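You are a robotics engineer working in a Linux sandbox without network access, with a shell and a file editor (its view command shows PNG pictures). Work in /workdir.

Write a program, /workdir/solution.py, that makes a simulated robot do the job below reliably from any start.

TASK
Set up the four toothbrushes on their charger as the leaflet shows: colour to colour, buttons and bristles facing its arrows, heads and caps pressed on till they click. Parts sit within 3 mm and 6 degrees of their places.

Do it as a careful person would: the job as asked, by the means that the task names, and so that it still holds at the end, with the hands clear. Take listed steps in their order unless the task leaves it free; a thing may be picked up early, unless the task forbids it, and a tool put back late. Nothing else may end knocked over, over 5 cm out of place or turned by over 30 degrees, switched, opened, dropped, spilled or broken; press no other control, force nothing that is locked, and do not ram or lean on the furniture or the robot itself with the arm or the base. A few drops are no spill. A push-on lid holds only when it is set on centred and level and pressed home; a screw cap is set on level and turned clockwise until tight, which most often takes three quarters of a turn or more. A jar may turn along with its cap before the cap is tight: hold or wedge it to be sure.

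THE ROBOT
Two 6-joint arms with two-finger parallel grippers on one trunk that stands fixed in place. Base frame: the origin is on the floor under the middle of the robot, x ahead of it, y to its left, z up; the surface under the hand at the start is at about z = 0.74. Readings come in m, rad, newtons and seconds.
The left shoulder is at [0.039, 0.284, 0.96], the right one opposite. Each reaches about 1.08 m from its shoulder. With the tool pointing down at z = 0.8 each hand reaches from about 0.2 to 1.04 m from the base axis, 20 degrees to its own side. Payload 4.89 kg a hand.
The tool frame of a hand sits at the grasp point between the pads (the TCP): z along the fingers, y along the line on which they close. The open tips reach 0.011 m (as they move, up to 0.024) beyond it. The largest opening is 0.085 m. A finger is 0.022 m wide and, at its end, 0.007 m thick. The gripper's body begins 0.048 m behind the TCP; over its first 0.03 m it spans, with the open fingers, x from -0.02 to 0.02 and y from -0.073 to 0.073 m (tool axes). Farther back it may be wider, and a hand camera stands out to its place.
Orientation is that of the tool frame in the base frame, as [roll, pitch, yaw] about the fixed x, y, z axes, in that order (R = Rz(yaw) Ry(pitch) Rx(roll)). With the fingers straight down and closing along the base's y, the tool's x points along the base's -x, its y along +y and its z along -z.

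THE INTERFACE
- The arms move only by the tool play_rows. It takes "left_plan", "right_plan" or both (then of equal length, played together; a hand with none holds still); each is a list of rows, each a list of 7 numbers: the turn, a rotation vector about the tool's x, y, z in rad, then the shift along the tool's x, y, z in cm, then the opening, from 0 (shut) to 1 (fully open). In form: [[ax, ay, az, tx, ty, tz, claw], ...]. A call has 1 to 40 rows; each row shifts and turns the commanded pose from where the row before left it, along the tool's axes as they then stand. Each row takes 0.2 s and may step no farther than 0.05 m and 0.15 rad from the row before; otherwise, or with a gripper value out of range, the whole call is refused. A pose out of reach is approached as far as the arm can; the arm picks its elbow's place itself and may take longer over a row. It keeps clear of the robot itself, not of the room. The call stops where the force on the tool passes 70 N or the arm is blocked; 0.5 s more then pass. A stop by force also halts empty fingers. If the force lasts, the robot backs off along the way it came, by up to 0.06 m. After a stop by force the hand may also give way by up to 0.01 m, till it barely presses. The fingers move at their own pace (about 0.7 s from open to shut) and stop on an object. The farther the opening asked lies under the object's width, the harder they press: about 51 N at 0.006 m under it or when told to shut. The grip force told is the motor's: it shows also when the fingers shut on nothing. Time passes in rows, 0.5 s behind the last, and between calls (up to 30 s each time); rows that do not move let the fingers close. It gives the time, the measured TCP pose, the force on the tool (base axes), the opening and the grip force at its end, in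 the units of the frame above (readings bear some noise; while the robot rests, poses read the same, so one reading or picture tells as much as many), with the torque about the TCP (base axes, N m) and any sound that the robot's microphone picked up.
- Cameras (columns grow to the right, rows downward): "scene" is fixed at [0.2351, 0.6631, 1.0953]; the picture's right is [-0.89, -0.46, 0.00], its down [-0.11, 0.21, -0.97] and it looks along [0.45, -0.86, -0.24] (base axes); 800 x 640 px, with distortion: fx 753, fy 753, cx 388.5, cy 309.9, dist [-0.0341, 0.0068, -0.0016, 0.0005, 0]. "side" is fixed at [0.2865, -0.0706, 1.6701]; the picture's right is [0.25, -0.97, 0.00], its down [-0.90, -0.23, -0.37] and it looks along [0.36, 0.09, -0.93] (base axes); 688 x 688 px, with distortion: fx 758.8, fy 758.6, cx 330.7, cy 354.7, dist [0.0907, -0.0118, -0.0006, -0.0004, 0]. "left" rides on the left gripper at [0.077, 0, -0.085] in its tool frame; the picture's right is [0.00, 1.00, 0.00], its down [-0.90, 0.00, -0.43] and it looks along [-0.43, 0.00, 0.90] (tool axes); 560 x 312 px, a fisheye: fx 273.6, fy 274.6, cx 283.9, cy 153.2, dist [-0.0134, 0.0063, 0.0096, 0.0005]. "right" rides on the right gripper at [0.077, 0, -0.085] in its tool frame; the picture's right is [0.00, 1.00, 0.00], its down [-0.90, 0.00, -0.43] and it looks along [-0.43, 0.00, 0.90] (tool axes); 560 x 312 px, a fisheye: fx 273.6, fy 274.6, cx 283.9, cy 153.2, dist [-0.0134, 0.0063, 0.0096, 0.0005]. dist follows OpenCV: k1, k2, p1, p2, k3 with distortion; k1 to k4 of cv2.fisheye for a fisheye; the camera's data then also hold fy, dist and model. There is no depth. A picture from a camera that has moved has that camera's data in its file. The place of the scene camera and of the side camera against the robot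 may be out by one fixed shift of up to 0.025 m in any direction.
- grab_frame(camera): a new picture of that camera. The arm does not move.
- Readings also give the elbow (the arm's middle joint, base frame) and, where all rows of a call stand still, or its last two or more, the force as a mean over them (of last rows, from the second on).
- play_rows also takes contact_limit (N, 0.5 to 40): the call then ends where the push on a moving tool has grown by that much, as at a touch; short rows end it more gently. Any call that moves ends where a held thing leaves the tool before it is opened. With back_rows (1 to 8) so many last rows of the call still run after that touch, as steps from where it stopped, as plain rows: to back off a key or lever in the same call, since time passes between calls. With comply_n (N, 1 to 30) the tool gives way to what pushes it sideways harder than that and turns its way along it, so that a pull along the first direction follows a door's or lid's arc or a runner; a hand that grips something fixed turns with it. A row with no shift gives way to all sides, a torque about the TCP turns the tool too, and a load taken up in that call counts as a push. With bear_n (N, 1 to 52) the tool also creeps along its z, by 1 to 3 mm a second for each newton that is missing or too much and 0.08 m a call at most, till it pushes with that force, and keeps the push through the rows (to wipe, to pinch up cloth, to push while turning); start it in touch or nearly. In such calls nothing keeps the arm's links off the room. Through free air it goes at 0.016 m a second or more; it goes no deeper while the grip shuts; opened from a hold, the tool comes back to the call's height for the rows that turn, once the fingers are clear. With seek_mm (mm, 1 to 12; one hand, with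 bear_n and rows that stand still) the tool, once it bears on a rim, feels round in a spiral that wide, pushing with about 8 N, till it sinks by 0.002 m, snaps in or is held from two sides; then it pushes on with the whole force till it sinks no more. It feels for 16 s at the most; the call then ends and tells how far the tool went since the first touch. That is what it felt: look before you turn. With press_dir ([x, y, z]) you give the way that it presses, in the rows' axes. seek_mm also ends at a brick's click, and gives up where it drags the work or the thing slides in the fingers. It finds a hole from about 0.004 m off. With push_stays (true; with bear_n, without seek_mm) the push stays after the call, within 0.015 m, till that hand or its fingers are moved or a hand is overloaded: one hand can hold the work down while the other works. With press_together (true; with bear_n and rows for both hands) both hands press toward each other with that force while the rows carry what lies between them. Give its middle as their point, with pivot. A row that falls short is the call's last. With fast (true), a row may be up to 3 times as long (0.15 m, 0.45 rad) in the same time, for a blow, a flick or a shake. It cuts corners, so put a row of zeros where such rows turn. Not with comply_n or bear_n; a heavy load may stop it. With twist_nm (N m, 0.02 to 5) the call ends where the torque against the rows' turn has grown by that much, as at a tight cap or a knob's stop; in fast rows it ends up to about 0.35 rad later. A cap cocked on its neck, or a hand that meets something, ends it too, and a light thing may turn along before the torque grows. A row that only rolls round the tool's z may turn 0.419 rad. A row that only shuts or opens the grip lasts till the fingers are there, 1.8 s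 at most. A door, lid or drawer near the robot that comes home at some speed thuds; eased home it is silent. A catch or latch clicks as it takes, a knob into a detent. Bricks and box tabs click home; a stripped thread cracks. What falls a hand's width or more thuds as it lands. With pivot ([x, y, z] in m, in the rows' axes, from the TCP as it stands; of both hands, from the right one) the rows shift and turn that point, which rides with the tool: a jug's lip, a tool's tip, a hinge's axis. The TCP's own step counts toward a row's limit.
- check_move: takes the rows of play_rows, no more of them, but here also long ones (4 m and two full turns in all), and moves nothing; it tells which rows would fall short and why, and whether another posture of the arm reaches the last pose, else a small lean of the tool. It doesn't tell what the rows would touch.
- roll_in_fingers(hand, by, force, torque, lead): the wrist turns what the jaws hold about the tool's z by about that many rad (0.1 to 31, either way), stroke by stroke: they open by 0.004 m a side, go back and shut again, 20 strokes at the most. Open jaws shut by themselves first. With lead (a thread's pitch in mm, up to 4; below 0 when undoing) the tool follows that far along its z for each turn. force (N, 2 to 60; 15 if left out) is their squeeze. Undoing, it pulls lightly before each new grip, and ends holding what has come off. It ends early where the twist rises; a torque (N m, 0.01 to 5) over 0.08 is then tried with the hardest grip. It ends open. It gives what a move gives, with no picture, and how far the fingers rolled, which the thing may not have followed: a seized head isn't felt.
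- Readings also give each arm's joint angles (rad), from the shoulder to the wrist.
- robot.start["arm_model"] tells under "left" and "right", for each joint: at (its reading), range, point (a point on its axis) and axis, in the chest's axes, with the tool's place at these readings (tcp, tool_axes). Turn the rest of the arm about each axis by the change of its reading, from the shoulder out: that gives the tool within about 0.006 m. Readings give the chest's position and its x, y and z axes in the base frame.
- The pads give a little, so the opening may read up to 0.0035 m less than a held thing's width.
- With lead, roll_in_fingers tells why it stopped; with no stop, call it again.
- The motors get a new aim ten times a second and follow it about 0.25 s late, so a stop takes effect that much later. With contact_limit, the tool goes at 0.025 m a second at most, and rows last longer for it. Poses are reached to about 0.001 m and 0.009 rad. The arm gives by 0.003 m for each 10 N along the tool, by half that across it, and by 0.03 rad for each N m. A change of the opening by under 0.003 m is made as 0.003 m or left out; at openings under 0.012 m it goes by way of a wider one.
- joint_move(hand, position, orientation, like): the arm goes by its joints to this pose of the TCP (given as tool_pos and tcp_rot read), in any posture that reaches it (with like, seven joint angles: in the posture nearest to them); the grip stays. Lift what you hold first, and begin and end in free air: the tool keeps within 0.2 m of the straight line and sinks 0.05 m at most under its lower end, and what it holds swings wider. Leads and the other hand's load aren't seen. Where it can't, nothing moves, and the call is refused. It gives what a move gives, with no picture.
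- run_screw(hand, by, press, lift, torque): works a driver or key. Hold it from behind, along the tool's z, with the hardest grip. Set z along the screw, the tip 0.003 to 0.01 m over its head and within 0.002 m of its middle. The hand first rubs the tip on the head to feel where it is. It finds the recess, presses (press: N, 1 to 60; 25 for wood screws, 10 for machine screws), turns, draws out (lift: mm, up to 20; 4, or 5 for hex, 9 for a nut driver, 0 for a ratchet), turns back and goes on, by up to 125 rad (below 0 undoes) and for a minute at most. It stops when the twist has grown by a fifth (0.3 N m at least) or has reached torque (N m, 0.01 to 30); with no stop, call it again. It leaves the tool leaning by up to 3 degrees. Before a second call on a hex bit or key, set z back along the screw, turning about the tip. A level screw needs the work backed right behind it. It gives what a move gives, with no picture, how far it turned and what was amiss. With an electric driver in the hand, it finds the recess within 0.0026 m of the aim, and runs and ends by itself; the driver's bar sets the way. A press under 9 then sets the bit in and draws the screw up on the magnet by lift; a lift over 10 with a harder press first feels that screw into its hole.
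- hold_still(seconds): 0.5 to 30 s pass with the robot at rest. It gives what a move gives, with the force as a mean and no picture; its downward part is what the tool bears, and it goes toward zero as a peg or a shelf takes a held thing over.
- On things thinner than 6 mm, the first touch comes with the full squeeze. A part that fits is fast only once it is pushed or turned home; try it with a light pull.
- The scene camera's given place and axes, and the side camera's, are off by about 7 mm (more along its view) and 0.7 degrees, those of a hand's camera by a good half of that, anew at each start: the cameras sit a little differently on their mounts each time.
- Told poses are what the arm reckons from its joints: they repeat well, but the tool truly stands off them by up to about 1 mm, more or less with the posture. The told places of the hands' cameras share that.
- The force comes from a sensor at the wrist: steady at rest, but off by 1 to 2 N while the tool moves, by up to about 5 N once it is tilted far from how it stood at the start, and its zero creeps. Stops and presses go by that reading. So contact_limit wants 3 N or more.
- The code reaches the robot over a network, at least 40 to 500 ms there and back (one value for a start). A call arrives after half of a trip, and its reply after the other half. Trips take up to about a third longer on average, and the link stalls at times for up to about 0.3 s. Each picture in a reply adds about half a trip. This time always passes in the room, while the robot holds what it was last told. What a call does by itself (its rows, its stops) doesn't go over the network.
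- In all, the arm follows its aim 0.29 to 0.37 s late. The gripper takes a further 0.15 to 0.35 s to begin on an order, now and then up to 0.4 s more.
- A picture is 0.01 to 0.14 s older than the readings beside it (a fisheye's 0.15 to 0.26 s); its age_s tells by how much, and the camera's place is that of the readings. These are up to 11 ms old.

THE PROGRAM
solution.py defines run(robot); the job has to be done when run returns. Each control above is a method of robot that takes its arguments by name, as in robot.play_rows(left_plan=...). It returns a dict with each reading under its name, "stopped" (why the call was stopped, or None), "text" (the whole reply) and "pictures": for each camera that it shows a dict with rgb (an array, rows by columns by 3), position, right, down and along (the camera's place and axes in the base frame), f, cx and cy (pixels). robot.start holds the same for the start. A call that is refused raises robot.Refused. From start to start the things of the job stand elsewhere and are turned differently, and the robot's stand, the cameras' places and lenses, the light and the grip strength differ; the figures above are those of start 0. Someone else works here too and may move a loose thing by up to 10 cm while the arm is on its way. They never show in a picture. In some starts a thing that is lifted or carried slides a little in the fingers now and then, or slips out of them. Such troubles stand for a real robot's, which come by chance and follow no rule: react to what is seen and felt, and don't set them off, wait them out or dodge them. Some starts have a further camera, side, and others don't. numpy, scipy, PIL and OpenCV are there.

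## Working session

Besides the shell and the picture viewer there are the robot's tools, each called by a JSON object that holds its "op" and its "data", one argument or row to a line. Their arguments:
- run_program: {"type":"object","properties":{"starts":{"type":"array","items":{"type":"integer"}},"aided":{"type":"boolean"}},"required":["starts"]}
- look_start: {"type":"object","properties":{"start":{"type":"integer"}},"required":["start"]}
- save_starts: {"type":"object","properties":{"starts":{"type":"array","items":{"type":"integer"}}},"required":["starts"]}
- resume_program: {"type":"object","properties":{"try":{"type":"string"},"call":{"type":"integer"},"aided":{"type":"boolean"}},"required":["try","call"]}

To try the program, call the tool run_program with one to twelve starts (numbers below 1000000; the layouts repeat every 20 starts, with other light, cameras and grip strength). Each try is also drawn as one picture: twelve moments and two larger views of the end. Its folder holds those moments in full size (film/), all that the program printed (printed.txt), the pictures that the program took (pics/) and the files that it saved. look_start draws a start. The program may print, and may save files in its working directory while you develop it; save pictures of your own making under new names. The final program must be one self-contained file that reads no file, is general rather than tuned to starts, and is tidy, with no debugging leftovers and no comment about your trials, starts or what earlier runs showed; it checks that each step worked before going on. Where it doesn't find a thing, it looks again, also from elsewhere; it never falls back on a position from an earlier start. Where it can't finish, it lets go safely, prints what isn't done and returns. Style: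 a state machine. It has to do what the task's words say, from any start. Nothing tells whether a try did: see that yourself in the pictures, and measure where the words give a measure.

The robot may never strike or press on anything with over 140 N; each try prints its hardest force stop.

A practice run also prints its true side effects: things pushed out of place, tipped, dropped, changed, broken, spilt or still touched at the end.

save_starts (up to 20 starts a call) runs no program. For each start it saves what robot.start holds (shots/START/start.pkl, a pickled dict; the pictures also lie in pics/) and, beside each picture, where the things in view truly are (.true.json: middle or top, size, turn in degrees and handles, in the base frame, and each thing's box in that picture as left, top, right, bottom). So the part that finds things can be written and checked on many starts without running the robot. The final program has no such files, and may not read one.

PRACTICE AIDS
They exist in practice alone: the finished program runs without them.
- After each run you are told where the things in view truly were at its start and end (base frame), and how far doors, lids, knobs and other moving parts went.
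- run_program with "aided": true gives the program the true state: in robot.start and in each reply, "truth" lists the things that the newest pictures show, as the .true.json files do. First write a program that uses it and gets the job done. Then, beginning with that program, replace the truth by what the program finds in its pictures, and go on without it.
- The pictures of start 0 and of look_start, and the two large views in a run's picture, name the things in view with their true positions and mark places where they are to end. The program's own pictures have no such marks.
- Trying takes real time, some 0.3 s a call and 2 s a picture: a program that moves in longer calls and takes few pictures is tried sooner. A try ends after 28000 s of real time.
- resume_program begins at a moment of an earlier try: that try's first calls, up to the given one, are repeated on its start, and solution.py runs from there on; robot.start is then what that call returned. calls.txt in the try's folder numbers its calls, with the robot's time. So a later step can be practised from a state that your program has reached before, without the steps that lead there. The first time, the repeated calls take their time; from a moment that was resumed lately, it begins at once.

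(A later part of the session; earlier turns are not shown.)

```bash
cd /workdir && ls && wc -l src/* && ./seg 012_start22 344 362
```

```text
__pycache__
bench
bench.py
build.sh
cal.pkl
cam0.py
collect.py
dev.py
ed.py
ends.pkl
fake.py
hook.py
lib0.py
log.pkl
mkbench.py
pics
poses.pkl
py
runs
seg
sheet.py
shots
show.py
show.sh
solution.py
src
st1.py
st2.py
start0
summ.py
t1.py
t10.py
t11.py
t12.py
t13.py
t14.py
t15.py
t16.py
t17.py
t18.py
t19.py
t2.py
t20.py
t3.py
t4.py
t5.py
t6.py
t7.py
t8.py
t9.py
tr.py
yaws.py
  215 src/a_geometry.py
  406 src/b_motion.py
  330 src/c_view.py
  273 src/d_find.py
  186 src/e_look.py
  167 src/f_plan.py
  386 src/z_job.py
 1963 total
[349 810s]    fit measure_seated [1. 1.] moved 1.4 1.0 blue head [0.52   0.0905 0.9127] tilt 1.0 yaw -90.0 | err [ 1.  -0.5 -1.3] T 1 -90.0
[349 810s]    fit measure_seated [0.7  0.92] moved 0.5 4.4 blue handle [0.5197 0.0904 0.8257] tilt 0.1 yaw -90.7 | err [-0.3 -0.6 -0.3] T 0 -91.0
[349 810s] choose cpu 81 blue head [0.52   0.0905 0.9127] tilt 1.0 yaw -90.0 | err [ 1.  -0.5 -1.3] T 1 -90.0
[349 810s] plan_part cpu 81 orange head [ 0.587  -0.085   0.7547] tilt 76.4 yaw 91.8 | err [-1.   0.  -0.3] T 76 -90.0
[358 840s] SETBACK the orange head cannot be made out where it was
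[358 840s]    NOTE plan_part: the orange head cannot be made out where it was
[358 840s] recover cpu 83 
[358 840s] survey cpu 83 
```

```bash
cd /workdir && cat src/e_look.py
```

```text
# ------------------------------------------------------------------- looking

# Where each hand photographs its half of the table from: x, y, z, turn and lean in degrees.
SURVEY = np.array([[0.33, 0.3, 1.1, 0, 0], [0.55, 0.28, 1.05, 15, 0], [0.74, 0.26, 1.03, -10, 8],
                   [0.72, 0.05, 1.03, 0, 8], [0.55, 0.07, 1.05, 0, 0], [0.38, 0.07, 1.05, 0, -15]])


def look(world, arm):
    reply = arm.robot.grab_frame(camera=arm.name)
    arm.listen(reply)
    return View(reply["pictures"][arm.name], arm, [(each.tool, each.width) for each in world.arms])


def look_around(world, arm, scatter):
    """Photograph the arm's half of the table, from places up to `scatter` off the usual ones."""
    views = []
    for x, y, z, turn, lean in SURVEY:
        place = [x, y * arm.side, z] + world.random.uniform([-1, -1, 0], 1) * scatter
        legs = world.way(arm, downward(place, turn * arm.side * DEG, lean * DEG), 0.01)
        if legs:
            arm.follow(legs)
            views.append(look(world, arm))
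    world.travel(arm, arm.rest)
    return views


def look_at(world, arm, points, azimuth, slant, distance, ignore=(), unlike=(), roll=0.0):
    """Photograph the points from about this side, with a free view that is unlike the views given."""
    target, other = points.mean(0), world.other(arm)
    farther, aside, slants, rolled = lattice([0, 0.03, 0.06, 0.1, 0.15], np.arange(-180, 180, 15) * DEG,
                                             np.arange(10, 71, 15) * DEG, np.arange(-180, 180, 90) * DEG).T
    tools = aimed(target, distance + farther, azimuth + aside, slants, roll + rolled)
    eyes = (tools @ CAMERA)[:, :3, 3]
    cost = 6 * farther + 0.7 * abs(aside) + 1.5 * abs(slants - slant) + 0.3 * abs(rolled)
    for view in unlike:
        cost += 3 * ramp(angle_between(eyes - target, view.eye - target), 50 * DEG, 0)
    best = np.argsort(np.where(arm.linkage.angles(tools)[1], cost, np.inf))[:900]
    best = best[world.room_at(arm, tools[best], arm.width) > 0.014][:200]
    blockers = np.vstack([world.obstacles(ignore), other.links()])
    hidden = np.array([np.mean(behind_balls(eye, points, blockers) | behind_hand(eye, points, other.tool, other.width))
                       for eye in eyes[best]])
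    cost = cost[best] + 3 * hidden
    for _ in range(min(len(best), 6)):
        choice = best[np.argmin(cost)]
        legs = world.way(arm, tools[choice])
        if legs:
            arm.follow(legs)
            return look(world, arm)
        cost += 3 * ramp(angle_between(eyes[best] - target, eyes[choice] - target), 60 * DEG, 0)
    raise Setback(f"the {arm.name} camera finds no place to look from")


def body_points(part, low=0.0, high=1.0):
    """Points on the part's coloured body, between these shares of its length."""
    heights = np.linspace(low, high, 4) * part.shape.coloured
    return carry(part.pose, np.vstack([circle(part.shape.radius_at(height), height, 4) for height in heights]))


def upright(part):
    return part.pose[2, 2] > np.cos(20 * DEG)


def examine(world, arm, part):
    """Look at a part from several sides, until its place, its foot and its front are all clear. Returns the views."""
    views, misses = [], 0
    for turn in np.array([35, -35, 0, 110, -110, 180]) * DEG * -arm.side:
        axis = part.pose[:3, 2]
        end_on = part.shape is CAP and abs(axis[2]) < 0.7
        azimuth = bearing(-np.copysign(1, axis[0]) * axis) if end_on else np.pi
        views.append(look_at(world, arm, body_points(part), azimuth + turn, (55 if end_on else 40) * DEG,
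                             0.15 + 0.3 * part.shape.length, [part], views[-2:]))
        if len(views) < 2:
            continue
        guess = settle(world, part, part.pose, views)
        found = guess.pose
        if not (np.all(guess.matches[-2:] > 0.55) and np.mean(guess.matches[-2:]) > 0.7):
            views, misses = views[-2:], misses + 1
            found = search(world, part, views)
        if found is not None:
            moved = norm(along(found, part.shape.coloured / 2) - along(part.pose, part.shape.coloured / 2))
            part.pose = found
            if (moved < 0.03 and find_foot(world, part, views)
                    and (part.shape is CAP or not upright(part) or find_front(world, part, views))):
                return views
        elif misses > 2:
            break
    raise Setback(f"the {part.name} cannot be made out where it was")


def check_neighbours(world, part, views):
    """Follow the loose parts round this one that the pictures no longer show where they were."""
    for other in world.parts.values():
        if other is part or other.seated or other.pose is None or gap(other.pose, part.pose)[0] > 0.2:
            continue
        guess = Guess(world, other, other.pose, (0.002, 0.002, 0.001, 0.02, 0.02, 0.02))
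        fit([guess], views, (3, 2))
        if np.all(guess.matches < 0.3):
            found = search(world, other, views)
            other.pose = other.pose if found is None else found


def held_guess(world, arm):
    """A guess at the held part that allows for how it may slide between the pads."""
    part = arm.held
    closing = arm.tool[:3, 1] if abs(arm.in_hand[1, 2]) < 0.7 else arm.tool[:3, 0]
    stray = (0.001, 0.006, 0.006, 0.2, 0.02, 0.001)
    return Guess(world, part, part.pose, stray, frame(part.pose[:3, 2], closing, arm.tool[:3, 3]))


def standing_guess(world, thing):
    """A guess at the charger, or at a part that stands upright on it."""
    if thing is world.charger:
        return Guess(world, thing, thing.pose, (0.003, 0.003, 3e-4, 0.001, 0.001, 0.02), marks=True)
    start = frame(world.charger.pose[:3, 2], thing.pose[:3, 0], thing.pose[:3, 3])
    if thing.seated:
        start[2, 3] = world.seat(thing)[2, 3]
    lean, turn = (0.005, 0.1) if thing.shape is HANDLE else (0.03, 0.001)
    stray = (0.002, 0.002, 1e-4 if thing.seated else 0.003, lean, lean, turn)
    return Guess(world, thing, start, stray, start @ shift(thing.shape.coloured / 2 * Z), marks=True)


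def look_from_front(world, parts, distance):
    """A picture of each part by each camera, from the side that the charger's arrows point to."""
    views = []
    for arm in sorted(world.arms, key=lambda arm: gap(arm.aim, parts[0].pose)[0]):
        world.make_room_for(arm)
        azimuth = bearing(world.charger.pose[:3, 0]) + arm.side * 20 * DEG
        views += [look_at(world, arm, body_points(part), azimuth, 50 * DEG, distance, [part]) for part in parts]
    return views


def measure_seated(world, part):
    """Measure a part that has been set on against what bears it. True if both show as expected."""
    views, mate = look_from_front(world, [part], 0.17), world.mate(part)
    above, below = standing_guess(world, part), standing_guess(world, mate)
    fit([above, below], views, loose=[[view] for view in views])
    if min(above.match, below.match) < 0.55:
        return False
    part.pose, mate.pose = above.pose, below.pose
    return part.shape is not HANDLE or find_front(world, part, views)


def check_seated(world, views):
    """Count a part as lost if the pictures show its seat empty. True if none is."""
    seated = [part for part in world.parts.values() if part.seated]
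    for part in seated:
        part.seated = world.mate(part).seated
        if part.seated:
            guess = standing_guess(world, part)
            fit([guess], views)
            part.seated = np.any(guess.matches > 0.5) or np.sum(guess.matches < 0.25) < 2
        if not part.seated:
            part.pose = None
    return all(part.seated for part in seated)


def watch(world, arm, points, ignore):
    """Pictures of what the arm holds: two by the other hand's camera, from different sides, and one by its own."""
    watcher, views = world.other(arm), []
    for azimuth in (50, 140):
        views.append(look_at(world, watcher, points, watcher.side * azimuth * DEG, 55 * DEG, 0.2, ignore, views))
    return views + [look(world, arm)]


def measure_held(world, arm, views, mate=None):
    """Learn how the part sits in the fingers, and just where its mate stands. True if the pictures agree."""
    part = arm.held
    to_middle = arm.in_hand @ shift(part.shape.coloured / 2 * Z)
    slid, _ = climb(lambda tools: likeness(part, views, tools @ to_middle), arm.tool[None],
                    (0.008, 0.001, 0.008, 0, 0.3, 0), rounds=8)
    guesses = [held_guess(world, arm) for _ in range(3)]
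    guesses[2].pose = slid @ arm.in_hand
    for guess, reaches in zip(guesses, (WIDE_REACHES[4:], WIDE_REACHES, WIDE_REACHES[3:])):
        fit([guess], views, reaches)
    held = guesses[np.argmax(np.array([guess.match for guess in guesses]) + [0.03, 0, 0])]
    if mate:
        below = standing_guess(world, mate)
        fit([held, below], views, WIDE_REACHES[3:], loose=[[view] for view in views])
        if below.match < 0.5:
            raise Setback(f"the {mate.name} is no longer where it was")
        mate.pose = below.pose
    if held.match > 0.5:
        arm.hold(part, held.pose)
    return held.match > 0.65 and not np.any(held.matches < 0.4)
```

```bash
cd /workdir && cat src/d_find.py
```

```text
# ------------------------------------------------------------ finding things

CELL = 0.003
MAP_X, MAP_Y = np.arange(0.15, 1.2, CELL), np.arange(-0.85, 0.85, CELL)


def plan_view(views, height, names):
    """Maps of a level plane: for each layer, its mean over the views that show each cell, and their count."""
    points = lattice(MAP_X, MAP_Y, [height]).reshape(len(MAP_X), len(MAP_Y), 3).astype(np.float32)
    sums, count = dict.fromkeys(names, 0), 0
    for view in views:
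        pixels = view.project(points)
        shown = view.sample("open", pixels)
        count = count + shown
        for name in names:
            sums[name] = sums[name] + shown * view.sample(name, pixels)
    return {name: total / np.maximum(count, 1) for name, total in sums.items()}, count


def on_map(chart, points):
    cells = (points[..., :2] - [MAP_X[0], MAP_Y[0]]) / CELL
    return ndimage.map_coordinates(chart, np.moveaxis(cells, -1, 0), order=1)


def peaks(chart, height, blur, least, allowed=lambda points: slice(None)):
    """The places of a map's local maxima, highest first."""
    chart = ndimage.gaussian_filter(chart, blur / CELL)
    i, j = np.nonzero((chart == ndimage.maximum_filter(chart, 9)) & (chart > least))
    places = np.c_[MAP_X[i], MAP_Y[j], np.full(len(i), height)][np.argsort(-chart[i, j])]
    return places[allowed(places)][:12]


def find_charger(world, views):
    """Look for four cups of the four colours in a row; the arrows tell the front. True if found."""
    height = world.table + RIM
    charts, count = plan_view(views, height, COLOURS)
    charts = {colour: chart * (count > 1.5) for colour, chart in charts.items()}
    spots = {colour: peaks(charts[colour], height, 0.01, 0.25) for colour in COLOURS}
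    smooth = {colour: ndimage.gaussian_filter(charts[colour], 0.01 / CELL) for colour in COLOURS}
    rows = []
    for order in itertools.permutations(COLOURS):
        for first, last in itertools.product(spots[order[0]], spots[order[-1]]):
            if abs(norm(last - first) - np.ptp(CUP_PLACES)) < 0.02:
                middle, row = (first + last) / 2, unit(last - first)
                score = min(on_map(smooth[c], (middle + y * row)[None])[0] for c, y in zip(order, CUP_PLACES))
                rows.append((score, order, frame(Z, np.cross(row, Z), middle - (RIM - 0.005) * Z)))
    rows = sorted((row for row in rows if row[0] > 0.2), key=lambda row: row[0])[-2:]

    def agreement(row):
        _, world.charger.order, start = row
        guesses = [Guess(world, world.charger, start, marks=True) for _ in views]
        for guess, view in zip(guesses, views):
            fit([guess], [view], reaches=(10, 6, 3, 2))
        return sum(guess.support[0][0] for guess in guesses)

    if rows:
        _, world.charger.order, world.charger.pose = max(rows, key=agreement)
    return bool(rows)


def settle_charger(world, views):
    """Fit the charger, as standing flat unless it lies across the board's edge or on something. Returns the guess."""
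    free = Guess(world, world.charger, world.charger.pose, marks=True)
    fit([free], views, WIDE_REACHES[2:])
    place = free.pose[:3, 3]
    flat = Guess(world, world.charger, frame(Z, free.pose[:3, 0], np.r_[place[:2], world.ground(place)]),
                 (0.01, 0.01, 3e-4, 1e-4, 1e-4, 0.1), marks=True)
    fit([flat], views)
    on_board = world.off_board(carry(free.pose, world.charger.balls[:, :3])) < 0
    return flat if on_board.all() == on_board.any() and flat.match > free.match - 0.06 else free


def climb(score, tries, spread, rounds=6):
    """A narrowing random search round the best of the poses tried. Returns a pose and its score."""
    random = np.random.default_rng(0)
    for scale in 0.65 ** np.arange(rounds):
        steps = np.vstack([np.zeros(6), random.normal(0, scale, (100, 6)) * spread])
        tries = tries[np.argmax(score(tries))] @ nudge(steps)
    scores = score(tries)
    return tries[np.argmax(scores)], scores.max()


def find_outline(wood, height, sides, allowed):
    """The level pose at which bare wood begins along the sides, which run anticlockwise."""
    sides = np.pad(np.array(sides), ((0, 0), (0, 0), (0, 1)))
    points = np.vstack(np.linspace(sides[:, 0], sides[:, 1], 12)[1:-1])
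    outward = np.tile(unit(np.cross(sides[:, 1] - sides[:, 0], Z)), (10, 1))

    def contrast(poses):
        return np.mean([np.sign(off) * on_map(wood, carry(poses, points + off * outward))
                        for off in (-0.012, -0.003, 0.003, 0.012)], (0, 2)) * 2

    grid = lattice(MAP_X[::4], MAP_Y[::4], [height], np.arange(-16, 17, 4) * DEG)
    grid = grid[allowed(grid[:, :3])]
    best, score = climb(contrast, shift(grid[:, :3]) @ spin(grid[:, 3]), (0.01, 0.01, 0, 0, 0, 0.04))
    return best if score > 0.45 else None


def find_furniture(world, views):
    """Map the table top, and on it the board and the leaflet's foot. True if both were found."""
    low, high = (plan_view(views, world.table + rise, ["wood"])[0]["wood"] for rise in (0, BOARD[1, 2]))
    patches, _ = ndimage.label(low > 0.6)
    sizes = np.bincount(patches.ravel(), low.ravel() > 0.6)
    hull = cv2.convexHull(np.argwhere(patches == np.argmax(sizes))[:, ::-1].astype(np.int32))
    world.inland = ndimage.distance_transform_edt(cv2.fillConvexPoly(np.zeros(low.shape), hull, 1)) * CELL
    world.walls = min(world.walls[0], MAP_Y[hull[..., 0].min()]), max(world.walls[1], MAP_Y[hull[..., 0].max()])

    def covered(points):
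        return (on_map(world.inland, points) > 0.05) & (on_map(ndimage.uniform_filter(low, 25), points) < 0.2)

    corners = BOARD[1, :2] * np.array([[1, 1], [-1, 1], [-1, -1], [1, -1], [1, 1]])
    world.board = find_outline(high, world.table, list(zip(corners, corners[1:])), covered)
    corners = np.array([[0.03, 1], [0, 1], [0, 0], [0, -1], [0.03, -1]]) * [1, LEAFLET_WIDTH / 2]
    world.leaflet = find_outline(low, world.table, list(zip(corners, corners[1:])),
                                 lambda points: covered(points + 0.05 * X) & (world.off_board(points + 0.05 * X) > 0))
    return world.board is not None and world.leaflet is not None


def likeness(part, views, middles):
    """How well the part's colour fills its outline and ends there, with the body's middle at each pose."""
    shape, half = part.shape, part.shape.coloured / 2
    rise = np.linspace(-0.85, 0.85, 6)[:, None] * half
    cosine, sine, _ = heading(np.linspace(0.6, np.pi - 0.6, 4)).T[..., None]
    axis, middle = middles[:, None, :3, 2], middles[:, None, :3, 3]
    spine = middle + rise * axis
    total, count = 0, 0
    for view in views:
        sight = unit(middle - view.eye)
        side = unit(np.cross(axis, sight))
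        up, tip = np.cross(sight, side), dot(axis, sight)[..., None]
        edge = [spine + sign * shape.radius_at(half + rise) * side for sign in (-1, 1)]
        outward = [sign * side + 0 * rise for sign in (-1, 1)]
        for sign, bulge in ((-1, -abs(tip)), (1, abs(tip) if shape.coloured == shape.length else tip)):
            edge.append(middle + sign * half * axis
                        + shape.radius_at(half + sign * half) * (cosine * side + sine * bulge * up))
            outward.append(unit(cosine * sign * bulge * side + sign * sine * up))
        edge, outward = np.concatenate(edge, 1), np.concatenate(outward, 1) * 0.0022
        inner, outer, core = (view.at(part.colour, points).mean(1) for points in (edge - outward, edge + outward, spine))
        shown = view.at("open", middle[:, 0])
        total, count = total + shown * (0.7 * inner + 0.3 * core - outer), count + shown
    return total / np.maximum(count, min(len(views), 2))


def both_ways(part, t):
    """The pose and its reverse, as far as the part could rest so and its outline would hardly tell."""
    ways = [t, t @ pose(rot(np.pi * X), part.shape.coloured * Z)]
    return [way for way in ways[:1 if part.shape is HEAD else 2] if way[2, 2] > -0.7 or part.shape is not HANDLE]


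def settle(world, part, start, views):
    """Fit a loose part, as standing or lying flat if the pictures allow that. Returns the guess."""
    shape, half = part.shape, part.shape.coloured / 2
    free = Guess(world, part, start, (0.01, 0.01, 0.01, 0.15, 0.15, 0.01), start @ shift(half * Z))
    fit([free], views)
    axis, middle = free.pose[:3, 2], along(free.pose, half)
    if abs(axis[2]) > 0.7:
        axis, height = np.sign(axis[2]) * Z, half
    else:
        dip = 3 * DEG * (shape is HEAD)
        axis, height = unit(axis * [1, 1, 0]) - dip * Z, shape.radius - dip * half / 2
    middle = np.r_[middle[:2], world.ground(middle) + height]
    resting = Guess(world, part, frame(axis, free.pose[:3, 0], middle) @ shift(-half * Z),
                    (0.01, 0.01, 3e-4, 0.002, 0.002, 0.1), shift(middle))
    fit([resting], views, reaches=(4, 3, 2, 2))
    return resting if resting.match > free.match - 0.06 else free


def search(world, part, views):
    """Look for the part anywhere on the table in these pictures. Returns its pose or None."""
    shape, half = part.shape, part.shape.coloured / 2
    taken = world.lookalikes(part)

    def possible(points):
        return ((on_map(world.inland, points) > 0) & (points[:, 2] > world.table) & (world.off_leaflet(points) > 0.007)
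                & (np.min(norm(points[:, None] - taken[:, :3]) - taken[:, 3], 1) > 0.002))

    found = []
    lying = frame(heading(np.arange(0, 360, 20) * DEG), Z, np.zeros(3))
    for rise, turns in ((half, np.eye(4)[None]), (shape.radius, lying)):
        height = world.table + BOARD[1, 2] / 2 + rise
        charts, count = plan_view(views, height, [part.colour])
        for spot in peaks(charts[part.colour] * (count > 1.5), height, 0.005, 0.2, possible):
            spot[2] = world.ground(spot) + rise
            nearest = sorted(views, key=lambda view: norm(view.eye - spot) - view.at("open", spot))[:5]
            starts = shift(spot) @ turns[:, None] @ shift(np.outer(np.linspace(-0.6, 0.6, 5), half * Z))
            middle, score = climb(lambda poses: likeness(part, nearest, poses), np.vstack(starts),
                                  (0.004, 0.004, 0.005, 0.15, 0.15, 0))
            if score > 0.3 and possible(middle[None, :3, 3])[0]:
                found.append((score, middle @ shift(-half * Z)))
    starts = [way for _, start in sorted(found, key=lambda entry: entry[0])[-3:] for way in both_ways(part, start)]
    if part.tries and world.mate(part).seated:
        starts += [world.seat(part) @ shift(rise * Z) for rise in np.linspace(0, OVERLAP[shape], 4)]
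    guesses = [settle(world, part, start, views) for start in starts]
    guesses = [guess for guess in guesses if guess.match > 0.5 and np.sum(guess.matches > 0.7) > 1
               and world.off_leaflet(along(guess.pose, half)[None])[0] > 0.007]
    best = max(guesses, key=lambda guess: guess.match - 0.4 / np.sum(guess.matches > 0.7), default=None)
    return best and best.pose


def foot_evidence(guess, view):
    """Signs that a part is not the other way round: a cap's dark mouth, a handle's white shoulder."""
    eye = local(guess.pose, view.eye[None])[0]
    toward = guess.pose @ spin(np.arctan2(eye[1], eye[0]))
    if guess.thing.shape is CAP:
        hole = carry(toward, np.vstack([circle(radius, 0, 12) for radius in (0.002, 0.004, 0.006)]))
        far_rim = carry(toward, 0.0096 * heading(np.arange(100, 261, 10) * DEG))
        inside, rim = (view.at("rgb", points) @ [0.3, 0.59, 0.11] + 1 for points in (hole, far_rim))
        facing = -unit(eye)[2] * view.sees(np.vstack([hole, far_rim]), guess.blockers).all()
        return np.clip(8 * (0.86 - np.percentile(inside, 25) / np.median(rim)), -1, 1) * ramp(facing, 0.2, 0.45)
    heights, sides = lattice(np.linspace(0.105, 0.118, 8), [-1, 1]).T[..., None]
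    inner, outer = (carry(toward, heights * Z + sides * (HANDLE.radius_at(heights) + off) * Y)
                    for off in (-0.0012, 0.0012))
    step = np.log((view.at("rgb", inner) + 10) / (view.at("rgb", outer) + 10))[:, 2]
    return 3 * np.sum(abs((step * view.sees(outer, guess.blockers)).reshape(-1, 2).mean(0)))


def find_foot(world, part, views):
    """Put the part's pose the right way round. True if the pictures told clearly."""
    ways = both_ways(part, part.pose)
    if len(ways) == 1:
        return True
    guesses = [settle(world, part, way, views) for way in ways]
    evidence = [3 * guess.match + sum(foot_evidence(guess, view) for view in views) for guess in guesses]
    part.pose = guesses[np.argmax(evidence)].pose
    return np.ptp(evidence) > 0.9


# A head's back plate and bristles as boxes (low corners, high corners), and the height of its coloured tufts.
BRUSH = np.array([[[-5, -5, 50], [-1, -4.1, 51]], [[-1, 5, 70], [6.8, 4.1, 69]]]) * MM
BAND_HEIGHT, BAND_HALF = 59.6 * MM, 2.8 * MM


def front_evidence(part, poses, view, blockers):
    """How well a handle's white marks, or a head's coloured tufts, show where each pose puts them."""
    eyes = local(poses, view.eye[None])
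    if part.shape is HANDLE:
        spots = np.r_[STRIPE_HEIGHTS[::2], BUTTON_HEIGHT + np.array([-0.002, 0, 0.002])][:, None] * Z
        aside = np.where(spots[:, 2] > 0.07, 0.55, 0.27)
        normals = np.vstack([heading(sign * aside) for sign in (0, -1, 1)])
        points = np.tile(spots, (3, 1)) + STRIPE_FACE * normals
        facing = ramp(unit(eyes[:, 0, :2] - STRIPE_FACE * X[:2])[:, 0], 0.35, 0.6)
        points = carry(poses, points)
        mark, left, right = np.split(view.at(part.colour, points), 3, 1)
        seen = view.sees(np.vstack(points[:, :len(spots)]), blockers).reshape(mark.shape)
        return facing * np.mean(seen * ((left + right) / 2 - mark), 1)
    middle = along(poses[0], BAND_HEIGHT)
    window = lattice(*[np.arange(-11, 11.1, 0.8) * MM] * 2, [0])
    points = carry(frame(middle - view.eye, poses[0, :3, 2], middle), window)
    points = points[view.sees(points, blockers)]
    if len(points) < len(window) / 2:
        return np.zeros(len(poses))
    rays = local(poses, points) - eyes
    plate, bristles = np.moveaxis(np.minimum(ray_box(eyes[:, :, None], rays, *BRUSH), 9), -1, 0)
    tufts = (bristles < plate) & (abs(eyes[..., 2] + bristles * rays[..., 2] - BAND_HEIGHT) < BAND_HALF)
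    heights = np.arange(0.002, HEAD.coloured, 0.002)
    neck = behind_balls(view.eye, points, placed(poses[0], np.c_[np.outer(heights, Z), HEAD.radius_at(heights)]))
    expected, coloured = tufts | (neck & (bristles == plate)), view.at(part.colour, points)
    return (expected @ coloured) / (np.maximum(expected, coloured).sum(1) + 1)


def find_front(world, part, views):
    """Turn the part's pose about its axis to where its front is seen. True if the pictures told clearly."""
    turns = np.arange(0, 360, 3) * DEG
    poses, blockers = part.pose @ spin(turns), world.obstacles([part])
    evidence = sum(front_evidence(part, poses, view, blockers) for view in views)
    best = np.argmax(ndimage.gaussian_filter1d(evidence, 1.5, mode="wrap"))
    clear = evidence[best] - evidence[abs(wrap(turns - turns[best])) > 40 * DEG].max() > 0.25
    if clear:
        guess = Guess(world, part, poses[best], (3e-4, 3e-4, 3e-4, 0.002, 0.002, 0.1), marks=True)
        fit([guess], views, (3, 2, 2))
        part.pose = guess.pose
    return clear
```

```bash
cd /workdir && cat src/z_job.py
```

```text
# --------------------------------------------------------- the state machine

MOST_TRIES = 8
MOST_SETBACKS = 25
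EMPTY = 0.003  # Shut fingers that stand closer than this hold nothing.
HARDEST_PRESS = 54


class Job:
    """Each state is a method that returns the next state; a Setback leads to `recover`."""

    def __init__(self, robot):
        self.sounds = []
        self.world = World([Arm(robot, name, self.sounds) for name in ("left", "right")])
        self.views = []
        self.charger_moves = 0
        self.setbacks = 0
        self.thing = self.move = None
        self.to_seat = False
        self.aims = self.rescues = 0
        self.picked_at = self.doubted = np.eye(4)
        self.unloaded = np.zeros(3)

    def run(self):
        state = self.survey
        while state:
            try:
                state = state()
            except Setback as setback:
                print(f"{state.__name__}: {setback}")
                self.setbacks += 1
                state = self.recover if self.setbacks < MOST_SETBACKS else self.finish

    # ---- getting to know the table

    def survey(self):
        world = self.world
        scatter = 0.04 if self.views else 0
        self.park()
        self.views = [view for arm in world.arms for view in look_around(world, arm, scatter)]
        for arm in world.arms:
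            arm.palette = arm.palette or Palette([view for view in self.views if view.arm is arm])
        return self.identify if all(arm.calibrated for arm in world.arms) else self.calibrate

    def calibrate(self):
        world = self.world
        if not (find_furniture(world, self.views) and find_charger(world, self.views)):
            raise Setback("the board, the leaflet or the charger is not in sight")
        front = world.charger.pose[:3, 0]
        near = bearing(-np.copysign(1, front[0]) * front)
        for arm in (arm for arm in world.arms if not arm.calibrated):
            views = [view for view in self.views if view.arm is arm]
            for turn, slant, roll in np.array([(0, 45, 0), (180, 45, 180), (0, 10, 0), (90, 20, 0), (180, 15, 0)]) * DEG:
                views.append(look_at(world, arm, along(world.charger.pose, RIM)[None], near - arm.side * turn, slant,
                                     0.21, [world.charger], roll=roll))
            world.travel(arm, arm.rest)
            arm.calibrated = calibrate(world, arm, views)
            if not arm.calibrated:
                raise Setback(f"the {arm.name} camera's pictures of the charger disagree")
        return self.identify

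    def identify(self):
        world = self.world
        if not find_furniture(world, self.views):
            raise Setback("the board or the leaflet is not in sight")
        for part in world.parts.values():
            part.pose = part.pose if part.seated else None
        self.follow_charger()
        check_seated(world, self.views)
        world.clutter = 0
        for part in 2 * sorted(world.parts.values(), key=lambda part: -part.shape.radius):
            if part.pose is None:
                part.pose = search(world, part, self.views)
                if part.pose is not None and part.shape is HEAD and upright(part):
                    world.pegs.setdefault(part, part.pose[:3, 3])
        return self.choose

    def follow_charger(self):
        """Find the charger in the survey, wherever it now is; what is seated on it goes along."""
        world = self.world
        before = world.charger.pose
        riders = {part: inv(before) @ part.pose for part in world.parts.values() if part.seated}

        def put(place):
            world.charger.pose = place
            for part, relative in riders.items():
                part.pose = place @ relative

        for anew in (False, True):
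            if not anew or find_charger(world, self.views):
                put(world.charger.pose)
                guess = settle_charger(world, self.views)
                if guess.match > 0.7:
                    return put(guess.pose)
        put(before)
        raise Setback("the charger cannot be made out")

    # ---- deciding what to do next

    def choose(self):
        world = self.world
        charger = world.charger.pose
        well_placed = (angle_between(charger[:3, 2], Z) < 2 * DEG and angle_between(charger[:3, 0], -X) < 15 * DEG
                       and abs(world.off_board(charger[None, :3, 3])[0]) > 0.04
                       and abs(charger[1, 3]) < (0.3 if self.charger_moves else 0.12))
        if not well_placed and self.charger_moves < MOST_TRIES and not any(p.seated for p in world.parts.values()):
            self.charger_moves += 1
            return self.plan_charger
        for shape in (HANDLE, HEAD, CAP):
            due = [part for part in world.parts.values() if part.shape is shape and not part.seated
                   and world.mate(part).seated and part.tries < MOST_TRIES]
            if due:
                self.thing = min(due, key=self.turn_of)
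                self.thing.tries += 1
                return self.survey if self.thing.pose is None else self.plan_part
        return self.inspect

    def turn_of(self, part):
        """Lost parts come first, then those that lie on the charger, then the least tried and nearest."""
        if part.pose is None:
            return -np.inf
        over_plate = box_distance(local(self.world.charger.pose, body_points(part))[:, :2], *PLATE[:, :2]).min() < 0
        return part.tries - 3 * over_plate + part.pose[0, 3]

    def plan_charger(self):
        world = self.world
        goals = charger_goals(world)
        self.thing, self.to_seat = world.charger, False
        self.move = plan_move(world, world.charger, charger_grasps(), lambda grasp: goals)
        return self.pick if self.move else self.choose

    def plan_part(self):
        """Take the part straight to its seat if a grasp allows that, else to where it can be gripped anew."""
        world, part = self.world, self.thing
        world.make_room_for(world.nearer(part))
        views = examine(world, world.nearer(part), part)
        beside, above, lean, turn = world.off_seat(part)
        if beside < 0.005 and abs(above) < OVERLAP[part.shape] - 0.003 and lean < 12 * DEG:
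            if self.sits_right(part):
                return self.choose
            if part.tamps < 2 and (part.shape is CAP or part.shape is HEAD and turn < 20 * DEG):
                return self.tamp
        check_neighbours(world, part, views)
        grasps, seats = grasps_for(part), seat_goals(world, part)
        self.move = plan_move(world, part, [grasp for grasp in grasps if grasp.seats], lambda grasp: seats)
        self.to_seat = bool(self.move)
        self.move = (self.move or plan_move(world, part, grasps, resting_goals(world, part, True))
                     or plan_move(world, part, grasps, resting_goals(world, part, False)))
        if not self.move:
            print(f"plan_part: there is no room yet to grip the {part.name}")
        return self.pick if self.move else self.choose

    def plan_again(self):
        if self.thing is self.world.charger:
            return self.survey
        self.thing.tries += 0.5
        return self.plan_part if self.thing.tries < MOST_TRIES else self.choose

    def sits_right(self, part):
        """Look whether the part is on its seat. A head or cap must also have clicked, or have been tamped."""
        if measure_seated(self.world, part):
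            beside, above, lean, turn = self.world.off_seat(part)
            in_place = np.hypot(beside, above) < 0.0025 and lean < 5 * DEG
            part.seated |= in_place and (turn < 3.2 * DEG if part.shape is HANDLE else part.tamps > 0)
        return part.seated

    def clicked(self):
        return any("snap" in sound for sound in self.sounds)

    # ---- moving one thing

    def pick(self):
        world, thing, (arm, grasp, _, _) = self.world, self.thing, self.move
        world.make_room_for(arm)
        arm.grip(grasp.wide)
        world.travel(arm, backed(thing.pose @ grasp.tool, STANDOFF))
        guess = Guess(world, thing, thing.pose, (0.0007, 0.0007, 0.0002, 0.003, 0.003, 0.01), shift(thing.pose[:3, 3]))
        fit([guess], [look(world, arm)], WIDE_REACHES[3:])
        if not guess.matches[0] < 0.45 and gap(guess.pose, thing.pose)[0] < 0.004:
            thing.pose = guess.pose
        elif gap(self.doubted, thing.pose)[0] > 0.003:  # Unless a second look has just found it in this very place.
            self.doubted = thing.pose
            print(f"pick: the {thing.name} does not show where it was")
            return self.plan_again
        tool = thing.pose @ grasp.tool
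        arm.glide(backed(tool, 0.8 * STANDOFF))
        if arm.feel(tool, 7, 0.004) and gap(arm.tool, tool)[0] > 0.003:
            arm.glide(backed(tool, STANDOFF))
            raise Setback(f"the fingers met something on their way to the {thing.name}")
        arm.grip(0)
        if not -0.004 < arm.width - grasp.width < 0.12 * grasp.width:
            print(f"pick: the grip on the {thing.name} is {arm.width / MM:.1f} mm wide")
            self.let_go(arm)
            return self.plan_again
        arm.hold(thing, arm.tool @ inv(grasp.tool))
        self.picked_at, self.aims, self.rescues = arm.tool, 0, 0
        if self.to_seat and thing.shape is HANDLE and np.all(np.less(gap(thing.pose, self.move.goal), (0.003, 0.35))):
            return self.twist
        arm.glide(shift(LIFT * Z) @ arm.aim, 0.012)
        return self.line_up if self.to_seat else self.set_down

    def twist(self):
        """Turn a handle that already stands in its cup to face the arrow."""
        arm, now = self.move.arm, self.thing.pose
        arm.feel(frame(now[:3, 2], self.move.goal[:3, 0], now[:3, 3]) @ inv(arm.in_hand), 12)
        self.let_go(arm)
        return self.verify

    def hover(self, arm, tool):
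        """Hold the thing over where this tool pose puts it, and keep the way there and away again free."""
        self.world.travel(arm, shift(LIFT * Z) @ tool)
        arm.claims = [tool, backed(tool, STANDOFF)]

    def set_down(self):
        world, thing, (arm, _, goal, _) = self.world, self.thing, self.move
        self.hover(arm, goal @ inv(arm.in_hand))
        if thing is not world.charger:
            if not measure_held(world, arm, watch(world, arm, body_points(thing), [thing])):
                raise Setback(f"the {thing.name} does not show in the fingers")
            world.make_room_for(arm)
            self.hover(arm, goal @ inv(arm.in_hand))
        tool = goal @ inv(arm.in_hand)
        if not arm.feel(shift(0.008 * Z) @ tool, 7, 0.005):
            arm.feel(shift(-0.008 * Z) @ tool, 6 if thing is world.charger else 3.5, 0.0015)
        self.let_go(arm)
        return self.plan_again

    def over_seat(self, arm, height):
        """The tool pose that holds the part this far over its seat."""
        seat = self.world.seat(arm.held)
        if arm.held.shape is CAP:
            seat = frame(seat[:3, 2], self.move.goal[:3, 0], seat[:3, 3])
        return seat @ shift(np.multiply.outer(height, Z)) @ inv(arm.in_hand)

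    def line_up(self):
        """Hold the part over its seat, and measure one against the other with both cameras."""
        world, part, arm = self.world, self.thing, self.move.arm
        mate, overlap = world.mate(part), OVERLAP[part.shape]
        self.aims += 1
        if self.aims > 4:
            raise Setback(f"the {part.name} does not go on")
        self.hover(arm, self.over_seat(arm, 0))
        points = np.vstack([body_points(part, 0, 0.8), carry(world.seat(part), circle(0.012, overlap, 8))
                            if mate is world.charger else body_points(mate, 0.5, 0.9)])
        if not measure_held(world, arm, watch(world, arm, points, [part, mate]), mate):
            return self.line_up
        path = self.over_seat(arm, np.linspace(0, LIFT, 5))
        if world.room_at(arm, path, arm.width, ignore=[world.other(arm)]).min() < 0:
            raise Setback(f"the {part.name} has slid too far in the fingers")
        distance, angle = gap(arm.aim, path[-1])
        return self.slide_on if distance < 0.006 and angle < 4 * DEG else self.line_up

    def slide_on(self):
        """Lower the part until it meets resistance, and see that it has entered."""
        world, part, arm = self.world, self.thing, self.move.arm
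        overlap = OVERLAP[part.shape]
        self.unloaded = arm.force
        self.sounds.clear()
        if not arm.feel(self.over_seat(arm, overlap + 0.006), 8, 0.005):
            arm.feel(self.over_seat(arm, -0.008), 15, 0.0025)
        height = local(world.seat(part), part.pose[None, :3, 3])[0, 2]
        entered = height < (0.004 if part.shape is HANDLE else overlap - 0.003)
        print("HEIGHT", height * 1e3)
        if entered and part.shape is not HANDLE:
            guess = held_guess(world, arm)
            fit([guess], [look(world, each) for each in world.arms])
            off = local(world.seat(part), guess.pose[None, :3, 3])[0]
            print("OFF", off * 1e3)
            entered = self.clicked() or (guess.match > 0.5 and norm(off[:2]) < 0.005)
        if entered:
            return self.press
        arm.glide(shift((overlap + 0.01 - height) * Z) @ arm.aim, 0.008)
        return self.line_up

    def press(self):
        arm = self.move.arm
        self.push_home(arm, self.thing)
        self.let_go(arm)
        return self.verify

    def tamp(self):
        """Press a head or cap that has not clicked from above, with shut fingertips."""
        world, part = self.world, self.thing
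        arm, seat = world.nearer(part), world.seat(part)
        part.tamps += 1
        tool = backed(frame(-seat[:3, 2], seat[:3, 0], along(part.pose, part.shape.length)), fingertip(0))
        world.make_room_for(arm)
        arm.grip(0)
        world.travel(arm, backed(tool, STANDOFF))
        self.unloaded = arm.force
        self.sounds.clear()
        arm.feel(backed(tool, -world.off_seat(part)[1] - 0.008), 15, 0.0025)
        self.push_home(arm, part)
        arm.glide(backed(tool, STANDOFF), 0.015)
        return self.verify

    def push_home(self, arm, part):
        """Press a head or cap harder, step by step, until it clicks; then ease off."""
        axis = self.world.seat(part)[:3, 2]
        for _ in range(0 if part.shape is HANDLE else 16):
            if self.clicked() or (arm.force - self.unloaded) @ axis > HARDEST_PRESS:
                break
            if arm.play(shift(np.outer([-0.001, -0.0025], axis)) @ arm.aim):
                break
        arm.play(between(arm.aim, arm.tool, np.array([0.4, 0.8, 1])))

    def verify(self):
        part = self.thing
        if self.clicked() and part.shape is not HANDLE:
            part.seated, part.pose = True, self.world.seat(part)
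        return self.choose if self.sits_right(part) else self.plan_again

    def let_go(self, arm):
        arm.held, arm.claims = None, []
        arm.grip(max(self.move.grasp.wide, min(arm.width + 0.008, FULL_OPEN)))
        arm.glide(backed(arm.aim, STANDOFF), 0.015)

    # ---- ending, and going on after a setback

    def inspect(self):
        """Look the set over; whatever has left its seat is taken up again."""
        heads = [part for part in self.world.parts.values() if part.seated and part.shape is HEAD]
        if heads and not check_seated(self.world, look_from_front(self.world, heads, 0.22)):
            raise Setback("the set has come apart")
        return self.finish

    def recover(self):
        """Put down what is still held, then look at everything afresh."""
        for arm in (arm for arm in self.world.arms if arm.held):
            arm.claims = []
            arm.play([arm.aim] * 4)
            if arm.width < EMPTY:
                if arm.held is not self.world.charger:
                    arm.held.pose = None
                arm.held = None
            elif norm((arm.tool - self.picked_at)[:2, 3]) < 0.005 or arm.held is self.world.charger or self.rescues > 1:
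                self.lower(arm)
            else:
                return self.rescue
        return self.survey

    def rescue(self):
        """Find a free spot for a part that is still in the fingers but cannot go where it was meant to."""
        world, part, arm = self.world, self.thing, self.move.arm
        self.rescues += 1
        slid = 0.0
        if part.shape is HANDLE and arm.width < 0.01:  # It hangs by its shaft.
            slid = SEAT_HEIGHT[HEAD] + 0.009 - along(inv(arm.in_hand), fingertip(arm.width))[2]
        arm.hold(part, part.pose @ shift(-slid * Z))
        arm.glide(shift((slid + 0.01) * Z) @ arm.aim, 0.012)
        world.make_room_for(arm)
        grasp = Grasp(inv(arm.in_hand), self.move.grasp.width)
        for standing in (True, False):
            cost, goal = cheapest_goal(world, arm, part, grasp, resting_goals(world, part, standing)(grasp))
            if np.isfinite(cost):
                self.move = Move(arm, grasp, goal, cost)
                return self.set_down
        self.lower(arm)
        return self.survey

    def lower(self, arm):
        """Let down what the arm holds just where it is."""
        arm.feel(shift((self.world.table - arm.aim[2, 3]) * Z) @ arm.aim, 5, 0.004)
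        self.let_go(arm)

    def park(self):
        for arm in sorted(self.world.arms, key=lambda arm: -arm.side * arm.aim[1, 3]):
            self.world.travel(arm, arm.rest)
            arm.grip(FULL_OPEN)

    def finish(self):
        try:
            for arm in self.world.arms:
                if arm.held:
                    self.lower(arm)
            self.park()
        except Setback as setback:
            print(f"finish: {setback}")
        missing = [part.name for part in self.world.parts.values() if not part.seated]
        print("Not done: " + ", ".join(missing) if missing else "All four toothbrushes are set up.")


def run(robot):
    Job(robot).run()
```

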